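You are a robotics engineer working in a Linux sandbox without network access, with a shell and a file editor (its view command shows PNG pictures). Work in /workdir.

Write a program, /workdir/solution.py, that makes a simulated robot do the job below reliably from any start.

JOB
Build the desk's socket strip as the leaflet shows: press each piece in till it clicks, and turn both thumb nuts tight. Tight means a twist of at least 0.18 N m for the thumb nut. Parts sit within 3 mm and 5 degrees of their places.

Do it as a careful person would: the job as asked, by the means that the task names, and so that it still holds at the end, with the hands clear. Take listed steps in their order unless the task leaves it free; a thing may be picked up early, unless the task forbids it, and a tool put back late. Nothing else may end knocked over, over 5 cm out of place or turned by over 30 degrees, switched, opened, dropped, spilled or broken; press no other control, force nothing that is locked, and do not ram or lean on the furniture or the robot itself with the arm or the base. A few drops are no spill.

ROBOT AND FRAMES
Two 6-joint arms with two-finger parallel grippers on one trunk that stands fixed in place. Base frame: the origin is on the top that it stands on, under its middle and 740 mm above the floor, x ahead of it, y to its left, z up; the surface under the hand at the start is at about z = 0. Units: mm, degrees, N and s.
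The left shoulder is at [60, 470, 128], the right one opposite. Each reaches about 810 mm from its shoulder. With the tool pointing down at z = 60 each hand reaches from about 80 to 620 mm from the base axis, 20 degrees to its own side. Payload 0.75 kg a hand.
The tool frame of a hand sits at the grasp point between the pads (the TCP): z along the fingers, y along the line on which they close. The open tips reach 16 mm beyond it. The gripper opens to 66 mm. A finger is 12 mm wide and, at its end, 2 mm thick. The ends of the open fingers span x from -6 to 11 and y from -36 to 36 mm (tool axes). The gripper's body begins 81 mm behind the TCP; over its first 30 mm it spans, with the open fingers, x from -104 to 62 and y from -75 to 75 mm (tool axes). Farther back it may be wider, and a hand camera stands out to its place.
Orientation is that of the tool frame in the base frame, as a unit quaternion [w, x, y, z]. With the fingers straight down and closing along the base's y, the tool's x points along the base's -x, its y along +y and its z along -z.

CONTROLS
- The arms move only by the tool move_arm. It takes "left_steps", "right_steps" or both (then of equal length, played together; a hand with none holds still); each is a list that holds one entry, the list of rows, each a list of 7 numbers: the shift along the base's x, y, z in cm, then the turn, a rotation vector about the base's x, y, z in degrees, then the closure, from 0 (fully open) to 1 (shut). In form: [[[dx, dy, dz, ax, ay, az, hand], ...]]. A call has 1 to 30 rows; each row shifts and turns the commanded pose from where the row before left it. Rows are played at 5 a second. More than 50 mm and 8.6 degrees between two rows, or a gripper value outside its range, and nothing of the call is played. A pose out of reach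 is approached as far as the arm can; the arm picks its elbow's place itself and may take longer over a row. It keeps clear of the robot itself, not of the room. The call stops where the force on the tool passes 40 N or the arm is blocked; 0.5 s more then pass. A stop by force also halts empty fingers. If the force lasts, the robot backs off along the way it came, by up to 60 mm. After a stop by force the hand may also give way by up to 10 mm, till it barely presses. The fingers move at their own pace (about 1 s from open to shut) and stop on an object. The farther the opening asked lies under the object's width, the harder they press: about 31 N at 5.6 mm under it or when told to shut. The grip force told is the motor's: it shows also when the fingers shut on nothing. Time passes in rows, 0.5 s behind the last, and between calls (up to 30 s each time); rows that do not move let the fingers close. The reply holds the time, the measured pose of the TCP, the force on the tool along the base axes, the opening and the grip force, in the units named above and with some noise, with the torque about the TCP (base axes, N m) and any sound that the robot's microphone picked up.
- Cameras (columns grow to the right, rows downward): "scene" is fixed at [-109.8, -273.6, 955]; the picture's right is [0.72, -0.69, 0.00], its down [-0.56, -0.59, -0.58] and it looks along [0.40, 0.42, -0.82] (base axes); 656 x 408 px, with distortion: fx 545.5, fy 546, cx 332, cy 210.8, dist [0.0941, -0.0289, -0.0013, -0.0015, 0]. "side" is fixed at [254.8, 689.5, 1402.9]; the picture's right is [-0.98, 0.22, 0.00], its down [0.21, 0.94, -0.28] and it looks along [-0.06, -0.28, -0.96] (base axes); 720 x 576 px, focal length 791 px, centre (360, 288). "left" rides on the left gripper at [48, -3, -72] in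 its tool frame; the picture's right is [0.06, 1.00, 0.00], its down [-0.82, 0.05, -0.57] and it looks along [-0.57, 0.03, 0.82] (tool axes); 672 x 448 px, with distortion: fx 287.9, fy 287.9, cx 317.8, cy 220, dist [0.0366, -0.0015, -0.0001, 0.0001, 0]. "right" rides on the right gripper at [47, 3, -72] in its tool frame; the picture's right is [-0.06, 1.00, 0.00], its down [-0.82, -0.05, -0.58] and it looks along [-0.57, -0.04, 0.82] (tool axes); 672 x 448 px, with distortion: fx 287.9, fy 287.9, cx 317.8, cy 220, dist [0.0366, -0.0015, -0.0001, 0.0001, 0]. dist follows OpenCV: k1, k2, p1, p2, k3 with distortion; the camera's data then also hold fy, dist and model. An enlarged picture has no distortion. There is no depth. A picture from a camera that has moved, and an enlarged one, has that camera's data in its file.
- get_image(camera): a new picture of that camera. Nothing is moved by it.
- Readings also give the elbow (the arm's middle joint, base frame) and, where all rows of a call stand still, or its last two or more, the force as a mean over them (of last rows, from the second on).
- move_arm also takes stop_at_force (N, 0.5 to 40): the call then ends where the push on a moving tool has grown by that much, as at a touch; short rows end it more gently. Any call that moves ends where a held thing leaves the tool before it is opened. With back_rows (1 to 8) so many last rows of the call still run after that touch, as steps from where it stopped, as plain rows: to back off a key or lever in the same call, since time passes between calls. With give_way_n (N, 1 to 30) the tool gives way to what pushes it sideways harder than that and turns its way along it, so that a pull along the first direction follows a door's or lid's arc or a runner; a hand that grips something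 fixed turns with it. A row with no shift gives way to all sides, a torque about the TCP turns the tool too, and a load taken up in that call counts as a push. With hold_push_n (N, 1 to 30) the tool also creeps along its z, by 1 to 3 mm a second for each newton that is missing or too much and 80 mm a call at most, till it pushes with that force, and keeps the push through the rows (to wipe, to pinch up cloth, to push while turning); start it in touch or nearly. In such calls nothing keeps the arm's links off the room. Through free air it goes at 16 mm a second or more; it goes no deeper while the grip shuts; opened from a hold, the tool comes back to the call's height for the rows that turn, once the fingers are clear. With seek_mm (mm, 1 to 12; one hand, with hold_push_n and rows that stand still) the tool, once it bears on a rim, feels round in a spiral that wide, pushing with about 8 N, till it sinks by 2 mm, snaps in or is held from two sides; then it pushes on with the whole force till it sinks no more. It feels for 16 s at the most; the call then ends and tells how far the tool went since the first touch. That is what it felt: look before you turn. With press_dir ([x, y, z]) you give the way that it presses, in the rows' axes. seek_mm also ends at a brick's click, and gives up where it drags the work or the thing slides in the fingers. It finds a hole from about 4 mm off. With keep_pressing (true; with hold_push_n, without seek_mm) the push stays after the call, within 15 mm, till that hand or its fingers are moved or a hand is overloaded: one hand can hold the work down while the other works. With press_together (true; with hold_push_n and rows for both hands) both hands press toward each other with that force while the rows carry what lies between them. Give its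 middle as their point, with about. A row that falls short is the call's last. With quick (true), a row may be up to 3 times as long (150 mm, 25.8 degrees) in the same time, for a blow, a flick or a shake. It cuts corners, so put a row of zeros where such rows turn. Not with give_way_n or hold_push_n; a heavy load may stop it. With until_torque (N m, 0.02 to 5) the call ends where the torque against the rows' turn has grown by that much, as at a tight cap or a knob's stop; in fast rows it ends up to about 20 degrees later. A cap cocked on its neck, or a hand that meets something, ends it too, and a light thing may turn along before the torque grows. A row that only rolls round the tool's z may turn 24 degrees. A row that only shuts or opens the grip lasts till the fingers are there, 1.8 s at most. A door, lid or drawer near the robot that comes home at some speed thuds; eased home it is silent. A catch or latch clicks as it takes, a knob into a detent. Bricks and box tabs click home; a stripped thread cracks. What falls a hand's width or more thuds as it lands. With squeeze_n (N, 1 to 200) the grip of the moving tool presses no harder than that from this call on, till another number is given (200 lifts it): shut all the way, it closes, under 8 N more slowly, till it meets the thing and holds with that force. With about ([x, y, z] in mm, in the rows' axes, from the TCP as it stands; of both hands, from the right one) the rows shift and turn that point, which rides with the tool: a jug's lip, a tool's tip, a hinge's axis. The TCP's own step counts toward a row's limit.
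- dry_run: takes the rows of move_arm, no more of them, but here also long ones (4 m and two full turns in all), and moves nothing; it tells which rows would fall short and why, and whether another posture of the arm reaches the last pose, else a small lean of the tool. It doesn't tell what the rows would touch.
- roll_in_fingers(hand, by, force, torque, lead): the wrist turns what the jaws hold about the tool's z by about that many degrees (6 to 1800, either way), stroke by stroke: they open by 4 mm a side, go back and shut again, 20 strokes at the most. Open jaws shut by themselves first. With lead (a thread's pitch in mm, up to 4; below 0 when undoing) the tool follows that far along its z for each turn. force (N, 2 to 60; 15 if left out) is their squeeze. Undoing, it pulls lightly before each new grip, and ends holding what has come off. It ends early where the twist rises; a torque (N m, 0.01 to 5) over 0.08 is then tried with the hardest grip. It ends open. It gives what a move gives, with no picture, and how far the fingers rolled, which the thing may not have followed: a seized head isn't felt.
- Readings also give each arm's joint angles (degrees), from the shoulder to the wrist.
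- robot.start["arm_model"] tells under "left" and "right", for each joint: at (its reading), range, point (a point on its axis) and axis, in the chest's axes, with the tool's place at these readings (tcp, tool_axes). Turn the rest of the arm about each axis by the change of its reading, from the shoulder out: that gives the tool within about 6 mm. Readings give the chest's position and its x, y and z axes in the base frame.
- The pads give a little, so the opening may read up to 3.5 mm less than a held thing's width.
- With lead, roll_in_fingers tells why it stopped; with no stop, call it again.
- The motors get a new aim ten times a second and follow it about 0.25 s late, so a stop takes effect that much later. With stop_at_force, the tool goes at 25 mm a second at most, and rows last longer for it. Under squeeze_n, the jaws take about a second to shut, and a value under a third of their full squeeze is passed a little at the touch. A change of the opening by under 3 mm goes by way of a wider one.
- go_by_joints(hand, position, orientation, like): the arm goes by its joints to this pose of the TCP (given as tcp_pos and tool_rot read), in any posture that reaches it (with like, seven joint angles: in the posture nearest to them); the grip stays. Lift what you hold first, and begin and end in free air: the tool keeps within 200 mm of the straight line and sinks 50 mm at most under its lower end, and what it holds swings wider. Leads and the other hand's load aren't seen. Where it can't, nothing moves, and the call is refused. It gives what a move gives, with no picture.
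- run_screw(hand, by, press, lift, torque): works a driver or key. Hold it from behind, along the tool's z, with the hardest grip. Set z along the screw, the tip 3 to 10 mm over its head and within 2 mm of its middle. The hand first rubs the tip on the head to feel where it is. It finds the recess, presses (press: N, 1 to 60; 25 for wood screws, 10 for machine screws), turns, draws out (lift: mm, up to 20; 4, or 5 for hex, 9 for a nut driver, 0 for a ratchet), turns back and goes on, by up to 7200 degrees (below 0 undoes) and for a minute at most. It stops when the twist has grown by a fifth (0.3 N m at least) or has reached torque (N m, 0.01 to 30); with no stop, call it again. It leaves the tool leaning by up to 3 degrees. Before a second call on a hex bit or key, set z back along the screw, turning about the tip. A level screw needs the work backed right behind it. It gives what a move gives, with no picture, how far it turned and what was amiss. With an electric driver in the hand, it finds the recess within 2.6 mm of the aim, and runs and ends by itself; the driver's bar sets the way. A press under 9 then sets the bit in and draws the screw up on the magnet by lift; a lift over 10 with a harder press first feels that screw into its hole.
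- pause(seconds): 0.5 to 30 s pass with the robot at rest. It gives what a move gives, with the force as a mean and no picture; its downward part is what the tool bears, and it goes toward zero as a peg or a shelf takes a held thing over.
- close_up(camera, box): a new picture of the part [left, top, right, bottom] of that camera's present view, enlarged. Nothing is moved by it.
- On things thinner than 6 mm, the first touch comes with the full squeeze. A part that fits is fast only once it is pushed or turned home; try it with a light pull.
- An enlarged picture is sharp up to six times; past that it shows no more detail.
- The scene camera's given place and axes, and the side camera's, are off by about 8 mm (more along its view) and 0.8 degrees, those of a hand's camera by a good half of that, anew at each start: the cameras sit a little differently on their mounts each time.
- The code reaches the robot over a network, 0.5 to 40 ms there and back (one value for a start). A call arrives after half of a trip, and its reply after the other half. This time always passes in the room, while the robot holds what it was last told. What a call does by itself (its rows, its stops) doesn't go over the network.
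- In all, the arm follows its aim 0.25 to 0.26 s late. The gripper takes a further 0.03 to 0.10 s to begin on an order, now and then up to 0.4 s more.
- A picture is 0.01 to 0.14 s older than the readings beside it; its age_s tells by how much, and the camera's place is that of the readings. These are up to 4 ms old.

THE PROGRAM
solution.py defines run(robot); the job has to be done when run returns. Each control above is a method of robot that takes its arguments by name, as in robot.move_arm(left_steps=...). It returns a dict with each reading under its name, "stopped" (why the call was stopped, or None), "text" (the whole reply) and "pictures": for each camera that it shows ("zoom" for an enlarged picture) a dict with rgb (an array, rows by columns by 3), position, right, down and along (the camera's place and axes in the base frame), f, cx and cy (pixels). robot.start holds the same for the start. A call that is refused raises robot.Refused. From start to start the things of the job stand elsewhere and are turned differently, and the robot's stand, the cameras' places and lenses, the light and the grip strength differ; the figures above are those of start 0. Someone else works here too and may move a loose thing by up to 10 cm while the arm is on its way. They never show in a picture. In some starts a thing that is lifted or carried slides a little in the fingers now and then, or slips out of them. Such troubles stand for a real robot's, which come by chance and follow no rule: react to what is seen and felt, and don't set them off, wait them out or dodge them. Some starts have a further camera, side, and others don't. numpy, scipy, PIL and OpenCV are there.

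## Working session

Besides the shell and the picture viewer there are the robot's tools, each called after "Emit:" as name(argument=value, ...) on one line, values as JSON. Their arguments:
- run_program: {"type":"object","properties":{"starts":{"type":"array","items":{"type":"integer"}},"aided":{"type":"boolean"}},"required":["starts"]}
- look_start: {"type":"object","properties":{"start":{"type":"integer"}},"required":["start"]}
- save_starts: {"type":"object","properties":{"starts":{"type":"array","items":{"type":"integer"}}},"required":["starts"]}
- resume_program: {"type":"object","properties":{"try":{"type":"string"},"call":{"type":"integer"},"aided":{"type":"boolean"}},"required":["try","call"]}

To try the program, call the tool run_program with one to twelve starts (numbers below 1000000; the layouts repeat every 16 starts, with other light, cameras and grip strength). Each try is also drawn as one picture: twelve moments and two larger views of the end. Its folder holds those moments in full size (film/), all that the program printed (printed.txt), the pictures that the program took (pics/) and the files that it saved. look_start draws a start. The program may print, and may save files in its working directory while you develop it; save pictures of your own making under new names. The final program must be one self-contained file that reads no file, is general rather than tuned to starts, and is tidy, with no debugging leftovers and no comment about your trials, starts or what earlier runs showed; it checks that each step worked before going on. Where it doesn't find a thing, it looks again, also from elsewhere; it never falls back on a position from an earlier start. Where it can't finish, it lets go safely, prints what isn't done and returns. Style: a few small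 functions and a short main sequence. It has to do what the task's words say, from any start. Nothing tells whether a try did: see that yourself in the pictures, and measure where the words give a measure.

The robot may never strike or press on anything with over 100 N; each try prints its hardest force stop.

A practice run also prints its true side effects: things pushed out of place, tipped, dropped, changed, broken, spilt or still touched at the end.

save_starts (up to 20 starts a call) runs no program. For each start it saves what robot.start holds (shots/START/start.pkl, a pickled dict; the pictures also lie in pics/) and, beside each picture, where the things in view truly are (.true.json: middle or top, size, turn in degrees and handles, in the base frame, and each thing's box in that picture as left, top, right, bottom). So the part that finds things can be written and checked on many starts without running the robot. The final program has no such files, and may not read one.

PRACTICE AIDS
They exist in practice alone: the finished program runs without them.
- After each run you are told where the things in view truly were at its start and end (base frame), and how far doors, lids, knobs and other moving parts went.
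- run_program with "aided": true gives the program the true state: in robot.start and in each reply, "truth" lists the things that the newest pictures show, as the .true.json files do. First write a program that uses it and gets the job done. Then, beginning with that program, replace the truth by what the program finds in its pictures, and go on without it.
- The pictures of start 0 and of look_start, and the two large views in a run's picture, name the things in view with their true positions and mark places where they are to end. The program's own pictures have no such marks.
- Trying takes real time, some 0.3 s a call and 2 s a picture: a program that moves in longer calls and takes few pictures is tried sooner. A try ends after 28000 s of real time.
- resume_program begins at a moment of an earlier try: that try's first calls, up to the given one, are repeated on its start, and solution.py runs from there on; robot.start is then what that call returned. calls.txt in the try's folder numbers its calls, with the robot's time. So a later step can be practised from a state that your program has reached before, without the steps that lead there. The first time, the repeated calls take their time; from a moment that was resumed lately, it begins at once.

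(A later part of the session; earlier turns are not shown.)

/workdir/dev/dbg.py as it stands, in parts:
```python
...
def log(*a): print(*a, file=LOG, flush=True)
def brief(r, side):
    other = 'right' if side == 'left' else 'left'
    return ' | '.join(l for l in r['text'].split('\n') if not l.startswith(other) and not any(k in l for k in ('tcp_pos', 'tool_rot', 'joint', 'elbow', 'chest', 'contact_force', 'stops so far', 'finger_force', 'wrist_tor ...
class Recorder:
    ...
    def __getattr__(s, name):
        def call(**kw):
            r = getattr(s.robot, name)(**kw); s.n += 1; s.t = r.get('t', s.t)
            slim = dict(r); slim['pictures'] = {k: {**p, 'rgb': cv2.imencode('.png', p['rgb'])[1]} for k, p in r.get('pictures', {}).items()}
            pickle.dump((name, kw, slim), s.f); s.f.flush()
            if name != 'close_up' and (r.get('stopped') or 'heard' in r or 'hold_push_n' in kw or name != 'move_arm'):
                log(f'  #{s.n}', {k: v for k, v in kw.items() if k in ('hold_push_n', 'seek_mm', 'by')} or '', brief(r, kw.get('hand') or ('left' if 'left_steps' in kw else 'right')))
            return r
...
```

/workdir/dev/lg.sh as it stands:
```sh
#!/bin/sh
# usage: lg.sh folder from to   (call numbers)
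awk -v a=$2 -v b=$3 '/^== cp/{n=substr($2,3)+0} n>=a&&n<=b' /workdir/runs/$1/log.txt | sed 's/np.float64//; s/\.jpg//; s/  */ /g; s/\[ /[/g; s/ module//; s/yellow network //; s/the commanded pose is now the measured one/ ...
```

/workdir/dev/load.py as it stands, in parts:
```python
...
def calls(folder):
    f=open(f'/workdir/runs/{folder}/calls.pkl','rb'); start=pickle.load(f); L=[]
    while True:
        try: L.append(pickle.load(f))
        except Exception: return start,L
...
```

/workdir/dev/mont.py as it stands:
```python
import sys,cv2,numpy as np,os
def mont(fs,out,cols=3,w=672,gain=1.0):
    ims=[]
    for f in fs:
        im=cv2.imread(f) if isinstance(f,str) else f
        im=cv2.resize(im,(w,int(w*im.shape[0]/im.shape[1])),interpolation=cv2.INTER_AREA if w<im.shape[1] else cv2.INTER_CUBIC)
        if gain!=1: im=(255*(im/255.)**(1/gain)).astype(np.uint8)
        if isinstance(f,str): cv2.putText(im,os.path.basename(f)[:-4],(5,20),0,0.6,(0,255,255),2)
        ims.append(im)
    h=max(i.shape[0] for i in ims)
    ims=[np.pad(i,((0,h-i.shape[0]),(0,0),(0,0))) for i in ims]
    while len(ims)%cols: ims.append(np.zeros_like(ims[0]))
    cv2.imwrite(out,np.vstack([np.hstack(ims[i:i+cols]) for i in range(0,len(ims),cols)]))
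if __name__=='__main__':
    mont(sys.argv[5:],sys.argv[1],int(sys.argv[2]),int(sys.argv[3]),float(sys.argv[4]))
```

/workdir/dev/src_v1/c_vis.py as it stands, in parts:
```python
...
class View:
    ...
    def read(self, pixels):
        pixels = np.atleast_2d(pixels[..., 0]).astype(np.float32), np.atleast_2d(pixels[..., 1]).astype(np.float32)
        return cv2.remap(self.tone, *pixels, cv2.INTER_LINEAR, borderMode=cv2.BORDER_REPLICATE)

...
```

View /workdir/v/a.png

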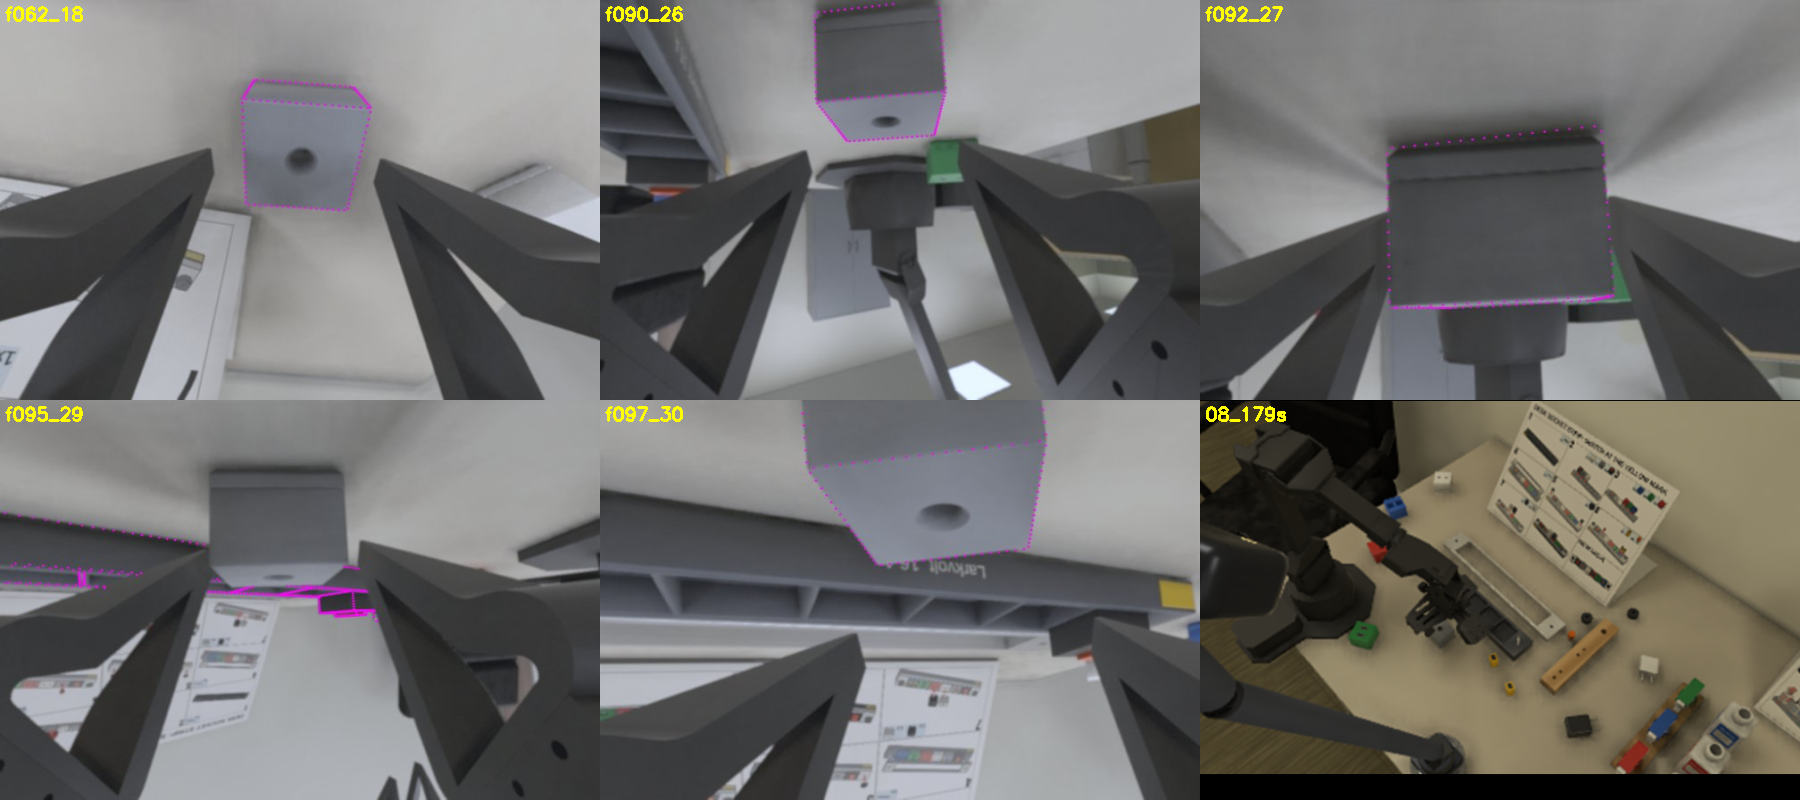

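```bash
cd /workdir; python3 - <<'E'
import glob,re,collections
D=collections.defaultdict(list)
for f in sorted(glob.glob('runs/016_*/log.txt')):
    for m in re.finditer(r"\('sits', '(.*?)', \S+, array\(\[(.*?)\]",open(f).read()):
        D[m[1]].append(float(m[2].split(',')[2]))
for k,v in D.items(): print(k,v)
E
cat > dev/tx.py <<'E'
from load import *
s,L=calls(sys.argv[1])
for n in map(int,sys.argv[2:]):
    name,kw,r=L[n-1]; side=kw.get('hand') or kw.get('camera') or ('left' if 'left_steps' in kw else 'right'); other='right_' if side=='left' else 'left_'
    print(n,name,side,len(kw.get(side+'_steps',[[]])[0]),' | '.join(l for l in r['text'].split('\n') if not l.startswith(other) and not any(k in l for k in ('chest','elbow:','torque:','finger_force','allow a turn'))).replace(side+'_',''))
E
python3 dev/tx.py 016_start0 98 100 | cut -c1-900; grep -h '^!!.*fell short' runs/016_start[59]/log.txt;  dev/lg.sh 016_start10 195 207 | head -20; grep -A3 'search' runs/016_start10/log.txt | cut -c1-150 | tail -5
```

```text
black switch module [3.4, 1.1, 0.5, 1.0, 1.2, 0.8, 0.8, 0.1, 0.6, 1.4, 0.8, 1.1]
grey fuse module [0.9, 2.1, 0.6, 0.2, 1.1, 0.1, 0.6, 1.3, 2.9, 0.1, 0.9]
white socket module [0.5, 1.6, 0.4, 0.5, 0.4, 0.5, 0.0, 0.8, 0.9, 0.5, 0.9]
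red socket module [1.2, 2.0, 0.7, 0.8, 1.2, 0.7, 0.4, 0.8, 1.1, 0.7, 1.9]
green charging module [0.3, 0.8, 0.0, 0.3, -0.1, 0.1, -0.3, 0.2, 0.5, 0.1, 0.2]
blue network module [1.2, 0.3, 0.0, -0.0, -0.2, -0.1, 0.2, 0.2, 0.5, -0.3, 0.2]
face frame [-2.4, -2.2, -1.7, -1.4, -2.7, -1.9, -1.9, -1.6, -2.0, -1.8]
thumb nut [-2.2, -2.3, -2.9, 0.0, -2.4, -2.0, -2.7, -1.3, -3.4, -2.9]
yellow network insert [1.2, -0.1, 1.1, 0.1, 0.9, 0.6, 0.9, -0.0]
orange fuse carrier [-3.0, 4.0, -2.5, -1.9]
white charger [-0.0, 0.1]
black charger [0.0]
98 move_arm right 7 t: 218.4 | tcp_pos: [182.4, 213.5, 44.1] | tool_rot: [0.383, -0.194, 0.891, 0.148] | contact_force: [0.0, -3.0, 1.8] | finger_gap: 59.0 | joint angles: [90.2, 68.5, 0.0, 22.7, -43.7, 64.9, 76.2] | right hand out of reach, approached as far as the arm can: row 4 (row 4: joint 2 at its end (1 is at the shoulder); short by 12.0 mm and 1.0 degrees)
100 move_arm right 6 t: 220.3 | tcp_pos: [181.5, 212.5, 50.0] | tool_rot: [0.38, -0.199, 0.891, 0.145] | contact_force: [0.7, -8.9, 2.4] | finger_gap: 59.0 | joint angles: [90.2, 68.1, 0.0, 22.1, -43.0, 65.8, 74.7] | right hand out of reach, approached as far as the arm can: row 2 (row 2: joint 2 at its end (1 is at the shoulder); short by 16.0 mm and 2.0 degrees)
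!! #498 Trouble('the left arm fell short')
!! #599 Trouble('the left arm fell short')
== cp198 cpu=65 blue network
 sits #198 t=371.2 blue network [122.5 176.8 25.2] yaw 119 tilt 0
 f199_87 trough s0.82 c0.67 sh0.50 m8.8 [0.2 -0.3 0.4 -0.1 -0. 0.1]
 f199_88 blue network s0.75 c1.00 sh0.83 m5.9 [0. 0.4 1.2 -0.5 -0.1 0.3]
 -> ('sits', 'blue network', np.True_, array([0.3, -0.2, 1.2, 0.1, 0.5, 0.3]))
== cp199 cpu=66 face frame
 search #199 t=371.2 face frame [413.5 124.2 8.1] yaw 69 tilt 0 MISSING
 find face frame [414.7 123.2 8. ] yaw 69 tilt 180
== cp205 cpu=68 face frame
 fetch #205 t=385.3 face frame [414.7 123.2 8. ] yaw 69 tilt 180
!! #205 Trouble('neither hand can get at the face frame')
 recover #205 t=385.3 left
== cp206 cpu=69 face frame
 fetch #206 t=389.1 face frame [414.7 123.2 8. ] yaw 69 tilt 180
!! #206 Trouble('neither hand can get at the face frame')
 recover #206 t=389.1 left
== cp207 cpu=70 face frame
 fetch #207 t=390.9 face frame [414.7 123.2 8. ] yaw 69 tilt 180
!! #207 Trouble('neither hand can get at the face frame')
 recover #207 t=390.9 left
--
 search #199 t=371.2 face frame [413.5 124.2   8.1] yaw 69 tilt 0 MISSING
  find face frame [414.7 123.2   8. ] yaw 69 tilt 180
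== cp205 cpu=68 face frame
 fetch #205 t=385.3 face frame [414.7 123.2   8. ] yaw 69 tilt 180
```

```bash
cd /workdir; for s in 2 6 11 12; do echo "-- $s"; grep -B7 -m1 'trough is not where' runs/016_start$s/log.txt | cut -c1-140; done
```

```text
-- 2
     f204_97.jpg thumb nut s0.54 c1.00 sh1.00 m2.6 [ 0.3 -0.1  0.7  0.3  0.2  0.1]
   -> [('left', 'width', np.float64(26.0), 'gap', 24.7, 'lean', 0)]
== cp207 cpu=58 thumb nut
     f208_98.jpg thumb nut s0.74 c0.98 sh0.93 m4.1 [ 2.1 -1.5 -1.2 -1.  -0.9  0.1]
 line_up #208 t=354.1 left
     f210_99.jpg thumb nut s0.71 c0.89 sh0.95 m3.5 [0.8 0.1 0.  0.6 0.9 0.1]
     f210_100.jpg trough s0.38 c0.46 sh0.56 m-2.6 [-0.7 -2.5 -0.6  0.3  0.1  0.9]
!! #210 Trouble('the trough is not where it was')
-- 6
     f292_118.jpg trough s0.80 c0.77 sh0.40 m10.7 [ 6.3  3.9 -0.3 -0.   0.1  2.2]
  #294 {'by': 720} t: 778.1 | mean force: [0.36, 0.58, 0.33] | finger_gap: 0.0 | fingers rolled: 101.0 | strokes: 2 | stopped: the grip shut
     f298_119.jpg trough s0.81 c0.84 sh0.38 m10.9 [ 1.  -3.5 -0.   0.   0.1  0.5]
  #300 {'by': 720} t: 812.7 | mean force: [-0.1, 0.33, 0.35] | finger_gap: 59.5 | fingers rolled: 105.0 | strokes: 3 | stopped: the twist at
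     f304_120.jpg trough s0.80 c0.74 sh0.38 m10.5 [2.3 0.6 0.  0.  0.  0.8]
  #306 {'by': 720} t: 880.4 | mean force: [0.93, 1.55, 0.73] | finger_gap: 0.1 | fingers rolled: 104.0 | strokes: 2 | stopped: the grip shut
     f310_121.jpg trough s0.36 c0.53 sh0.41 m-2.6 [ 3.5  8.6  0.1 -0.1 -0.1 12.1]
!! #310 Trouble('the trough is not where it was')
-- 11
== cp305 cpu=78 thumb nut
     f306_130.jpg thumb nut s0.69 c1.00 sh0.80 m3.4 [-0.8 -1.4 -3.5 -1.3  0.4 -0.1]
 line_up #306 t=877.1 left
     f308_131.jpg thumb nut s0.71 c1.00 sh0.82 m3.7 [-0.7 -0.  -0.9  0.5  0.9 -0.1]
     f308_132.jpg trough s0.55 c0.66 sh0.36 m3.7 [-0.   0.4  0.4 -0.2  0.1 -0.3]
     f310_133.jpg thumb nut s0.66 c1.00 sh0.82 m3.4 [-0.5  0.3  0.3  0.3  0.4 -0.1]
     f310_134.jpg trough s0.50 c0.58 sh0.34 m1.7 [-0.2  0.4  0.3  0.2  0.3 -0. ]
!! #310 Trouble('the trough is not where it was')
-- 12
     f196_96.jpg thumb nut s0.63 c0.95 sh1.00 m3.2 [-0.2  0.3 -0.6  0.2 -0.  -3.2]
   -> [('left', 'width', np.float64(26.0), 'gap', 24.2, 'lean', 1)]
== cp199 cpu=63 thumb nut
     f200_97.jpg thumb nut s0.78 c0.96 sh0.81 m3.4 [-3.4  0.3 -1.4 -1.3  1.1 -0.2]
 line_up #200 t=352.2 left
     f203_98.jpg thumb nut s0.78 c0.97 sh0.83 m3.8 [-0.8  1.4  0.5 -0.6 -0.  -0. ]
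     f203_99.jpg trough s0.52 c0.57 sh0.51 m2.5 [ 1.6 -1.3  1.2  0.4 -0.1 -0.1]
!! #203 Trouble('the trough is not where it was')
```

```bash
cd /workdir; rm -f v/a.png; python3 dev/mont.py v/a.png 3 660 1.0 runs/016_start2/f210_100.jpg runs/016_start11/f310_134.jpg runs/016_start12/f203_99.jpg runs/016_start6/f292_118.jpg runs/016_start6/f304_120.jpg runs/016_start6/f310_121.jpg; for s in 3 5 6 8 9 11 13; do echo "-- $s"; grep -h "'by'\| tighten\|'sits', 'thumb\|press_in.*nut" runs/016_start$s/log.txt | sed "s/{'by': 720} //; s/mean force: [^|]*| //; s/finger_gap/gap/; s/the twist at the wrist rose to the torque asked for/TWIST/; s/fingers //" | cut -c1-120; done
```

```text
-- 3
 tighten #248 t=434.7 thumb nut [203.7  -6.6  51.6] yaw -96 tilt 12
  #252 t: 463.7 | gap: 0.0 | rolled: 160.0 | strokes: 2 | stopped: the grip shut on nothing
  #258 t: 511.5 | gap: 0.1 | rolled: 520.0 | strokes: 4 | stopped: the grip shut on nothing
  #264 t: 583.7 | gap: 51.9 | rolled: 720.0 | strokes: 6
  #270 t: 639.3 | gap: 11.8 | rolled: 643.0 | strokes: 6 | stopped: it turns too hard, or the strokes slip, at about 0.1
  #276 t: 668.0 | gap: 0.0 | rolled: 81.0 | strokes: 2 | stopped: the grip shut on nothing
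  #282 t: 718.2 | gap: 0.5 | rolled: 340.0 | strokes: 5 | stopped: the grip shut on nothing
  #288 t: 781.7 | gap: 12.3 | rolled: 700.0 | strokes: 7 | stopped: it turns too hard, or the strokes slip, at about 0.0
  #294 t: 815.9 | gap: 0.0 | rolled: 121.0 | strokes: 3 | stopped: the grip shut on nothing
  #300 t: 870.1 | gap: 0.4 | rolled: 520.0 | strokes: 5 | stopped: the grip shut on nothing
  #306 t: 895.6 | gap: 0.1 | rolled: 106.0 | strokes: 2 | stopped: the grip shut on nothing
   -> ('sits', 'thumb nut', False, array([-0.6, -0.7,  0. ,  0. , -0. , -0.1]))
-- 5
 tighten #267 t=469.8 thumb nut [ 223.9 -148.    54.6] yaw 64 tilt 1
  #271 t: 526.9 | gap: 39.5 | rolled: 720.0 | strokes: 6
  #277 t: 605.7 | gap: 65.9 | rolled: 720.0 | strokes: 6
  #283 t: 664.5 | gap: 38.5 | rolled: 720.0 | strokes: 6
  #289 t: 703.1 | gap: 0.2 | rolled: 150.0 | strokes: 2 | stopped: the grip shut on nothing
  #295 t: 738.9 | gap: 0.0 | rolled: 101.0 | strokes: 2 | stopped: the grip shut on nothing
  #301 t: 776.4 | gap: 18.7 | rolled: 106.0 | strokes: 2 | stopped: the grip shut on nothing
  #307 t: 828.2 | gap: 59.1 | rolled: 239.0 | strokes: 5 | stopped: it turns too hard, or the strokes slip, at about 0.2
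  #313 t: 850.9 | gap: 39.8 | rolled: 36.0 | strokes: 2 | stopped: TWIST
   -> ('sits', 'thumb nut', np.True_, array([ 0. , -0.7, -2.4,  0.5,  0.6, -0. ]))
 tighten #351 t=913.8 thumb nut [207.7 147.6  51.7] yaw 61 tilt 0
  #355 t: 970.5 | gap: 38.8 | rolled: 720.0 | strokes: 6
  #361 t: 1028.3 | gap: 38.5 | rolled: 720.0 | strokes: 6
  #367 t: 1085.7 | gap: 38.6 | rolled: 720.0 | strokes: 6
  #373 t: 1115.7 | gap: 58.5 | rolled: 72.0 | strokes: 2 | stopped: TWIST
  #379 t: 1156.2 | gap: 59.2 | rolled: 101.0 | strokes: 4 | stopped: TWIST
  #385 t: 1186.4 | gap: 58.3 | rolled: 106.0 | strokes: 3 | stopped: TWIST
  #391 t: 1213.6 | gap: 0.0 | rolled: 81.0 | strokes: 2 | stopped: the grip shut on nothing
  #397 t: 1238.4 | gap: 38.8 | rolled: 30.0 | strokes: 2 | stopped: TWIST
   -> ('sits', 'thumb nut', np.True_, array([-0.5, -0.2, -2. ,  0.1, -1.3, -0. ]))
-- 6
 tighten #253 t=404.3 thumb nut [301.5 -37.8  51.7] yaw -1 tilt 2
  #257 t: 491.3 | gap: 65.8 | rolled: 330.0 | strokes: 5
  #264 t: 555.9 | gap: 38.6 | rolled: 720.0 | strokes: 6
  #270 t: 614.7 | gap: 38.6 | rolled: 720.0 | strokes: 6
  #276 t: 672.4 | gap: 0.0 | rolled: 457.0 | strokes: 4 | stopped: the grip shut on nothing
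  #282 t: 704.9 | gap: 58.7 | rolled: 107.0 | strokes: 3 | stopped: it turns too hard, or the strokes slip, at about 0.1
  #288 t: 740.6 | gap: 0.0 | rolled: 101.0 | strokes: 2 | stopped: the grip shut on nothing
  #294 t: 778.1 | gap: 0.0 | rolled: 101.0 | strokes: 2 | stopped: the grip shut on nothing
  #300 t: 812.7 | gap: 59.5 | rolled: 105.0 | strokes: 3 | stopped: TWIST
  #306 t: 880.4 | gap: 0.1 | rolled: 104.0 | strokes: 2 | stopped: the grip shut on nothing
-- 8
 tighten #246 t=440.0 thumb nut [299.8 264.2  50.2] yaw 91 tilt 3
  #250 t: 495.3 | gap: 39.3 | rolled: 720.0 | strokes: 6
  #256 t: 551.5 | gap: 40.0 | rolled: 720.0 | strokes: 6
  #262 t: 608.9 | gap: 39.7 | rolled: 720.0 | strokes: 6
  #268 t: 640.4 | gap: 59.2 | rolled: 118.0 | strokes: 3 | stopped: TWIST
  #274 t: 675.0 | gap: 59.0 | rolled: 126.0 | strokes: 3 | stopped: it turns too hard, or the strokes slip, at about 0.2
  #280 t: 718.5 | gap: 58.6 | rolled: 137.0 | strokes: 4 | stopped: TWIST
  #286 t: 745.2 | gap: 13.1 | rolled: 81.0 | strokes: 2 | stopped: the grip shut on nothing
  #292 t: 784.1 | gap: 0.0 | rolled: 83.0 | strokes: 3 | stopped: the grip shut on nothing
  #298 t: 818.5 | gap: 59.1 | rolled: 126.0 | strokes: 3 | stopped: TWIST
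  #304 t: 842.1 | gap: 39.7 | rolled: 35.0 | strokes: 2 | stopped: TWIST
   -> ('sits', 'thumb nut', np.True_, array([ 0.3,  0.5, -2.7, -0.7,  0.9,  0.1]))
 tighten #331 t=885.6 thumb nut [303.  -77.5  51.6] yaw 147 tilt 0
  #335 t: 942.6 | gap: 38.5 | rolled: 720.0 | strokes: 6
  #341 t: 999.4 | gap: 38.6 | rolled: 720.0 | strokes: 6
  #347 t: 1055.4 | gap: 39.1 | rolled: 720.0 | strokes: 6
  #353 t: 1089.8 | gap: 58.6 | rolled: 100.0 | strokes: 3 | stopped: TWIST
  #359 t: 1135.2 | gap: 39.3 | rolled: 182.0 | strokes: 5 | stopped: TWIST
  #365 t: 1168.6 | gap: 0.0 | rolled: 101.0 | strokes: 2 | stopped: the grip shut on nothing
  #371 t: 1244.9 | gap: 0.0 | rolled: 230.0 | strokes: 5 | stopped: the grip shut on nothing
  #377 t: 1283.2 | gap: 0.0 | rolled: 100.0 | strokes: 3 | stopped: the grip shut on nothing
  #383 t: 1316.5 | gap: 0.0 | rolled: 101.0 | strokes: 2 | stopped: the grip shut on nothing
  #389 t: 1352.0 | gap: 0.0 | rolled: 101.0 | strokes: 2 | stopped: the grip shut on nothing
   -> ('sits', 'thumb nut', np.True_, array([-0.1,  0.9, -1.3,  0.3, -0.2,  0. ]))
-- 9
 tighten #243 t=409.4 thumb nut [312.3 259.9  50.5] yaw 119 tilt 4
  #247 t: 464.8 | gap: 38.4 | rolled: 720.0 | strokes: 6
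  #253 t: 521.2 | gap: 38.7 | rolled: 720.0 | strokes: 6
  #259 t: 577.5 | gap: 38.6 | rolled: 720.0 | strokes: 6
  #265 t: 606.8 | gap: 58.4 | rolled: 105.0 | strokes: 3 | stopped: TWIST
  #271 t: 638.0 | gap: 0.0 | rolled: 106.0 | strokes: 2 | stopped: the grip shut on nothing
  #277 t: 700.0 | gap: 0.0 | rolled: 237.0 | strokes: 3 | stopped: the grip shut on nothing
  #283 t: 726.7 | gap: 0.0 | rolled: 78.0 | strokes: 2 | stopped: the grip shut on nothing
  #289 t: 757.0 | gap: 11.1 | rolled: 97.0 | strokes: 2 | stopped: the grip shut on nothing
  #295 t: 788.6 | gap: 58.4 | rolled: 97.0 | strokes: 3 | stopped: TWIST
  #301 t: 821.3 | gap: 58.2 | rolled: 101.0 | strokes: 3 | stopped: TWIST
   -> ('sits', 'thumb nut', np.True_, array([ 0.5, -0.5, -3.4,  1.3,  0.9,  0.1]))
 tighten #340 t=888.1 thumb nut [306.3 -63.4  51.2] yaw 63 tilt 0
  #344 t: 976.5 | gap: 64.2 | rolled: 720.0 | strokes: 6
  #350 t: 1036.5 | gap: 38.7 | rolled: 720.0 | strokes: 6
  #356 t: 1094.3 | gap: 38.6 | rolled: 720.0 | strokes: 6
  #362 t: 1129.1 | gap: 59.4 | rolled: 106.0 | strokes: 3 | stopped: TWIST
  #368 t: 1163.8 | gap: 0.1 | rolled: 101.0 | strokes: 2 | stopped: the grip shut on nothing
  #374 t: 1202.9 | gap: 58.1 | rolled: 120.0 | strokes: 4 | stopped: it turns too hard, or the strokes slip, at about 0.
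  #380 t: 1271.3 | gap: 0.0 | rolled: 161.0 | strokes: 3 | stopped: the grip shut on nothing
  #386 t: 1312.8 | gap: 59.3 | rolled: 191.0 | strokes: 4 | stopped: TWIST
  #392 t: 1383.9 | gap: 0.3 | rolled: 161.0 | strokes: 3 | stopped: the grip shut on nothing
  #398 t: 1441.3 | gap: 16.3 | rolled: 171.0 | strokes: 3 | stopped: the grip shut on nothing
   -> ('sits', 'thumb nut', np.True_, array([-0.7, -0. , -2.9, -0.6, -1.6,  0.1]))
-- 11
 tighten #243 t=453.9 thumb nut [276.1  11.2  50.6] yaw -61 tilt 2
  #247 t: 520.2 | gap: 64.4 | rolled: 700.0 | strokes: 5
  #254 t: 609.6 | gap: 65.9 | rolled: 720.0 | strokes: 6
  #260 t: 695.9 | gap: 0.0 | rolled: 582.0 | strokes: 5 | stopped: the grip shut on nothing
  #266 t: 735.8 | gap: 58.3 | rolled: 232.0 | strokes: 4 | stopped: TWIST
  #272 t: 797.5 | gap: 65.7 | rolled: 259.0 | strokes: 5 | stopped: TWIST
  #278 t: 827.6 | gap: 58.9 | rolled: 33.0 | strokes: 2 | stopped: TWIST
   -> ('sits', 'thumb nut', np.True_, array([ 0.8,  0.7, -2.2, -1.4,  1. , -0. ]))
-- 13
 tighten #238 t=428.9 thumb nut [222.2 -30.5  52.3] yaw 75 tilt 3
  #242 t: 519.1 | gap: 66.0 | rolled: 720.0 | strokes: 6
  #248 t: 603.7 | gap: 65.7 | rolled: 720.0 | strokes: 6
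  #254 t: 661.8 | gap: 38.5 | rolled: 720.0 | strokes: 6
  #260 t: 693.7 | gap: 58.7 | rolled: 111.0 | strokes: 3 | stopped: it turns too hard, or the strokes slip, at about 0.1
  #266 t: 723.8 | gap: 0.0 | rolled: 80.0 | strokes: 2 | stopped: the grip shut on nothing
  #272 t: 762.1 | gap: 0.0 | rolled: 106.0 | strokes: 2 | stopped: the grip shut on nothing
  #278 t: 796.3 | gap: 0.2 | rolled: 106.0 | strokes: 2 | stopped: the grip shut on nothing
  #284 t: 820.7 | gap: 39.1 | rolled: 33.0 | strokes: 2 | stopped: TWIST
   -> ('sits', 'thumb nut', np.True_, array([ 0.1,  1. , -2.3, -0.5,  0. ,  0.1]))
 tighten #326 t=882.1 thumb nut [139.9 290.8  52.1] yaw 108 tilt 0
  #330 t: 940.3 | gap: 38.8 | rolled: 720.0 | strokes: 6
  #336 t: 998.7 | gap: 38.4 | rolled: 720.0 | strokes: 6
  #342 t: 1057.3 | gap: 38.8 | rolled: 720.0 | strokes: 6
  #348 t: 1092.1 | gap: 0.0 | rolled: 101.0 | strokes: 2 | stopped: the grip shut on nothing
  #354 t: 1124.5 | gap: 0.0 | rolled: 101.0 | strokes: 2 | stopped: the grip shut on nothing
  #360 t: 1148.7 | gap: 39.9 | rolled: 25.0 | strokes: 2 | stopped: TWIST
   -> ('sits', 'thumb nut', np.True_, array([ 0.6, -1. , -2.9,  0.7,  1.5,  0.1]))
```

View /workdir/v/a.png

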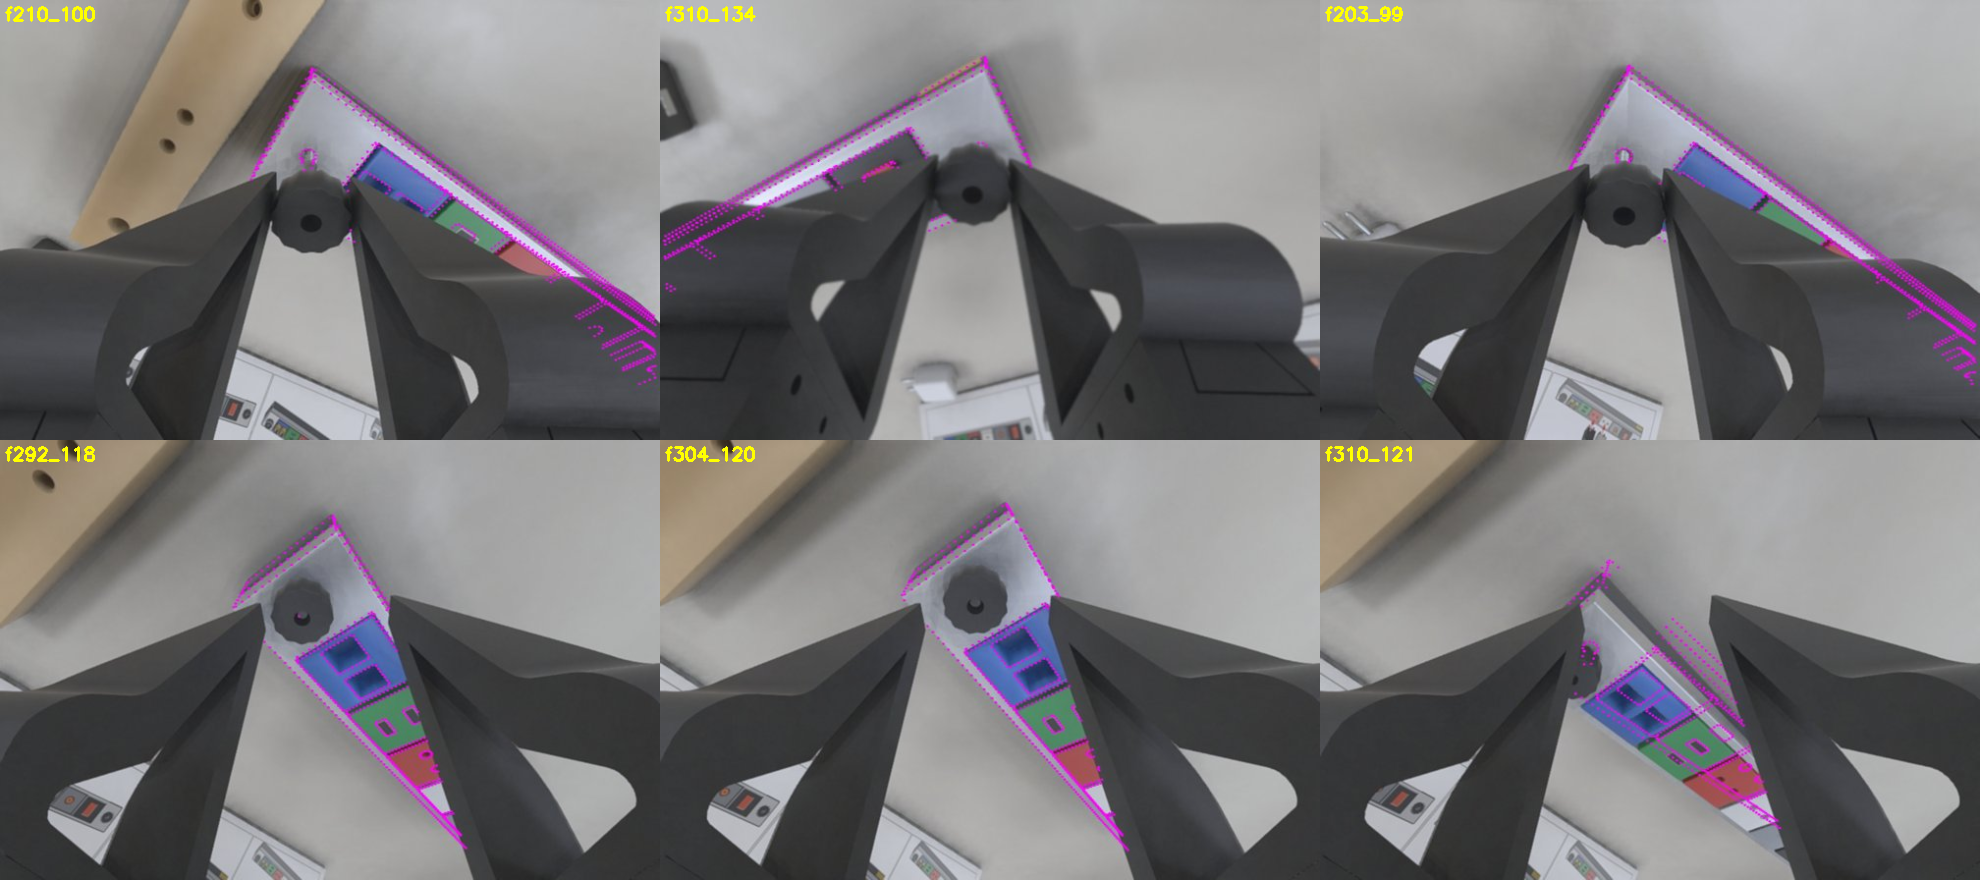

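```bash
cd /workdir; cl() { sed 's/np.float64//; s/\.jpg//; s/  */ /g; s/\[ /[/g; s/ module//; s/yellow network //; s/mean force/F/; s/finger_gap/gap/; s/stopped in row//; s/array//' | cut -c1-${1:-130}; }; echo 3; grep -B12 -m1 ' tighten' runs/016_start3/log.txt | cl; echo 5; grep -B20 -m1 'not down in' runs/016_start5/log.txt | grep -v ' f[0-9]*_.* trough'| cl; echo 8;  grep -B32 -m1 'not down in' runs/016_start8/log.txt | grep -v ' f[0-9]*_.* trough'| cl; python3 dev/tx.py 016_start5 498 | cut -c1-420;  python3 dev/tx.py 016_start9 599 | cut -c1-420
```

```text
3
 f232_101 trough s0.79 c0.74 sh0.39 m9.1 [1.8 1.7 7. 0.9 0.4 0.4]
 f234_102 thumb nut s0.70 c0.94 sh0.94 m3.8 [-0.1 -0.1 -0.5 0.1 -0.4 -0.1]
 f234_103 trough s0.78 c0.75 sh0.42 m10.1 [-0. 0.2 0.4 -0. 0.1 -0. ]
 f239_104 thumb nut s0.64 c0.94 sh0.94 m3.2 [0.7 -0.1 0.1 0.2 -0.7 -0.2]
 f239_105 trough s0.75 c0.69 sh0.34 m7.9 [-0.2 0.2 0.5 0.1 0.1 0. ]
 -> (([1.8, 1.4, 10.2, 0.2, -0.7, 0. ]), 'lean', 1)
 press_in #243 t=422.5 right
 #245 {'hold_push_n': 8, 'seek_mm': 3} t: 431.6 | F: [-0.14, -0.12, 7.16] | gap: 24.5 | went: [-0.2, 4.1, -4.7] |  10: sank
 f246_106 thumb nut s0.62 c0.98 sh0.95 m2.7 [0.1 0.2 -0.1 -2.3 -12. -1.1]
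 f246_107 trough s0.78 c0.70 sh0.36 m8.8 [0.1 0.6 0.8 0.1 0. 0.1]
 -> (([-7.4, -2.2, 3.2, 12.1, 2.1, -0.2]), 'clicked', False)
== cp248 cpu=61 thumb nut
 tighten #248 t=434.7 thumb nut [203.7 -6.6 51.6] yaw -96 tilt 12
5
8
498 move_arm left 8 t: 1417.3 | tcp_pos: [217.8, -81.6, 73.7] | tool_rot: [-0.038, 0.69, 0.723, 0.005] | contact_force: [0.8, -6.6, 1.2] | finger_gap: 13.9 | joint angles: [73.5, 62.9, 0.0, 15.4, 1.7, 105.8, -13.5] | left hand out of reach, approached as far as the arm can: row 1 (row 1: the arm is stretched; short by 7.0 mm and 1.0 degrees)
599 move_arm left 5 t: 1782.6 | tcp_pos: [142.3, 33.4, 41.0] | tool_rot: [0.415, 0.26, 0.863, -0.124] | contact_force: [-0.1, 2.5, 1.6] | finger_gap: 50.9 | joint angles: [97.8, 19.4, 0.0, 119.3, -77.2, 46.2, 124.2] | left hand out of reach, approached as far as the arm can: row 3 (row 3: the arm would meet the robot's body; short by 8.0 mm and 0.0 degrees) | stops so far: 1, the hardest at 43 N
```

```bash
cd /workdir; cat > dev/cl.sh <<'E'
#!/bin/sh
sed "s/np.float64//; s/\.jpg//; s/  */ /g; s/\[ /[/g; s/ module//; s/yellow network //; s/mean force/F/; s/finger_gap/gap/; s/stopped in row//; s/array//; s/'hold_push_n'/N/; s/, 'seek_mm'/ seek/; s/orange //; s/ carrier//; s/; the commanded.*//; s/\.0\b//g; s/\. / /g" | cut -c1-${1:-130}
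E
chmod +x dev/cl.sh; echo 5; grep -B24 -m1 'not down in' runs/016_start5/log.txt | head -3; grep -n '!!' runs/016_start5/log.txt | head -3;  grep -n '!!' runs/016_start8/log.txt | head -2; grep -B24 -m1 '^!!.*down in' runs/016_start5/log.txt | grep -v ' f[0-9]*_.* trough'| dev/cl.sh; echo 8;  grep -B36 -m1 '^!!' runs/016_start8/log.txt | grep -v ' f[0-9]*_.* trough'| dev/cl.sh
```

```text
5
411:!! #498 Trouble('the left arm fell short')
425:!! #510 Trouble('the orange fuse carrier is not where it was')
432:!! #518 Trouble('neither hand can get at the orange fuse carrier')
435:!! #557 Trouble('the white charger was not found')
440:!! #584 Trouble('the white charger was not found')
8
 fetch #485 t=1522.1 white charger [364.1 -210.5 9.5] yaw -136 tilt 90
 f488_191 white charger s0.84 c0.56 sh1.00 m3.4 [0.5 1.6 5.3 -0.5 -0.5 -0.3]
 f488_192 white charger s0.42 c0.51 sh1.00 m-0.8 [-2.6 -5.1 -3 -0.8 0.4 0.9]
 f488_193 block s0.99 c1.00 sh0.27 m4.2 [-4.1 1.1 -0.2 -0.1 0.2 -0.1]
 f490_194 white charger s0.68 c0.56 sh1.00 m2.3 [0 -1.2 0.3 -0.6 -0.4 -0.1]
 f490_195 white charger s0.20 c0.43 sh1.00 m-3.6 [-1.7 6.9 -2.1 0.1 -0.4 -1.7]
 -> [('right', 'width', (37), 'gap', 36, 'lean', 30)]
== cp493 cpu=100 white charger
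 f494_196 white charger s0.78 c0.57 sh1.00 m3.5 [-1.1 1.1 2 0.1 0.2 -0.3]
 line_up #494 t=1537 right
 f497_197 white charger s0.78 c0.77 sh1.00 m4.4 [-1 0.1 -1.3 -0.2 -0.2 -0 ]
 f498_199 white charger s0.78 c0.75 sh1.00 m4.3 [-0.1 -0 -0.1 -0 -0 0 ]
 f503_201 white charger s0.85 c0.81 sh1.00 m5.2 [0.3 -0 -0 -0.1 -0.2 -0.1]
 -> (([1.4, 0.6, 18.6, 0 , -0.5, 0 ]), 'lean', 59)
 press_in #507 t=1558.9 right
 #509 {N: 15 seek: 3} t: 1566.3 | F: [-1.89, -3.8, 7.75] | gap: 36 | went: [0.3, -1.4, -13.8] |  10: sank
 f510_203 white charger s0.82 c0.89 sh0.80 m5.1 [-0.7 -0.1 0.3 -0.2 2.3 0.2]
 #511 {N: 26} t: 1569.2 | F: [-4.44, -7.84, 12.7] | gap: 36.2
 -> (([-1.6, 4.7, 1.4, 2.8, 1.6, 0.1]), 'clicked', False)
== cp513 cpu=102 white charger
 push_home #513 t=1572 white charger [328.7 114.9 53.1] yaw 92 tilt 3
 #517 {N: 28} t: 1584 | F: [0.08, 0.41, 3.91] | gap: 35.8
 sits #518 t=1585.6 white charger [323.7 112.4 51.6] yaw 92 tilt 0
 f519_207 white charger s0.26 c0.83 sh0.69 m-1 [0.2 -0.9 10 -0.1 -0.8 -1.3]
 -> ('sits', 'white charger', False, ([-0 , -0.1, -0 , 0 , -0 , -0 ]))
 recover #519 t=1585.6 right
== cp520 cpu=103 white charger
 search #520 t=1587.1 white charger [323.7 112.4 51.6] yaw 92 tilt 0 MISSING
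 find white charger ? MISSING
 find white charger ? MISSING
!! #557 Trouble('the white charger was not found')
```

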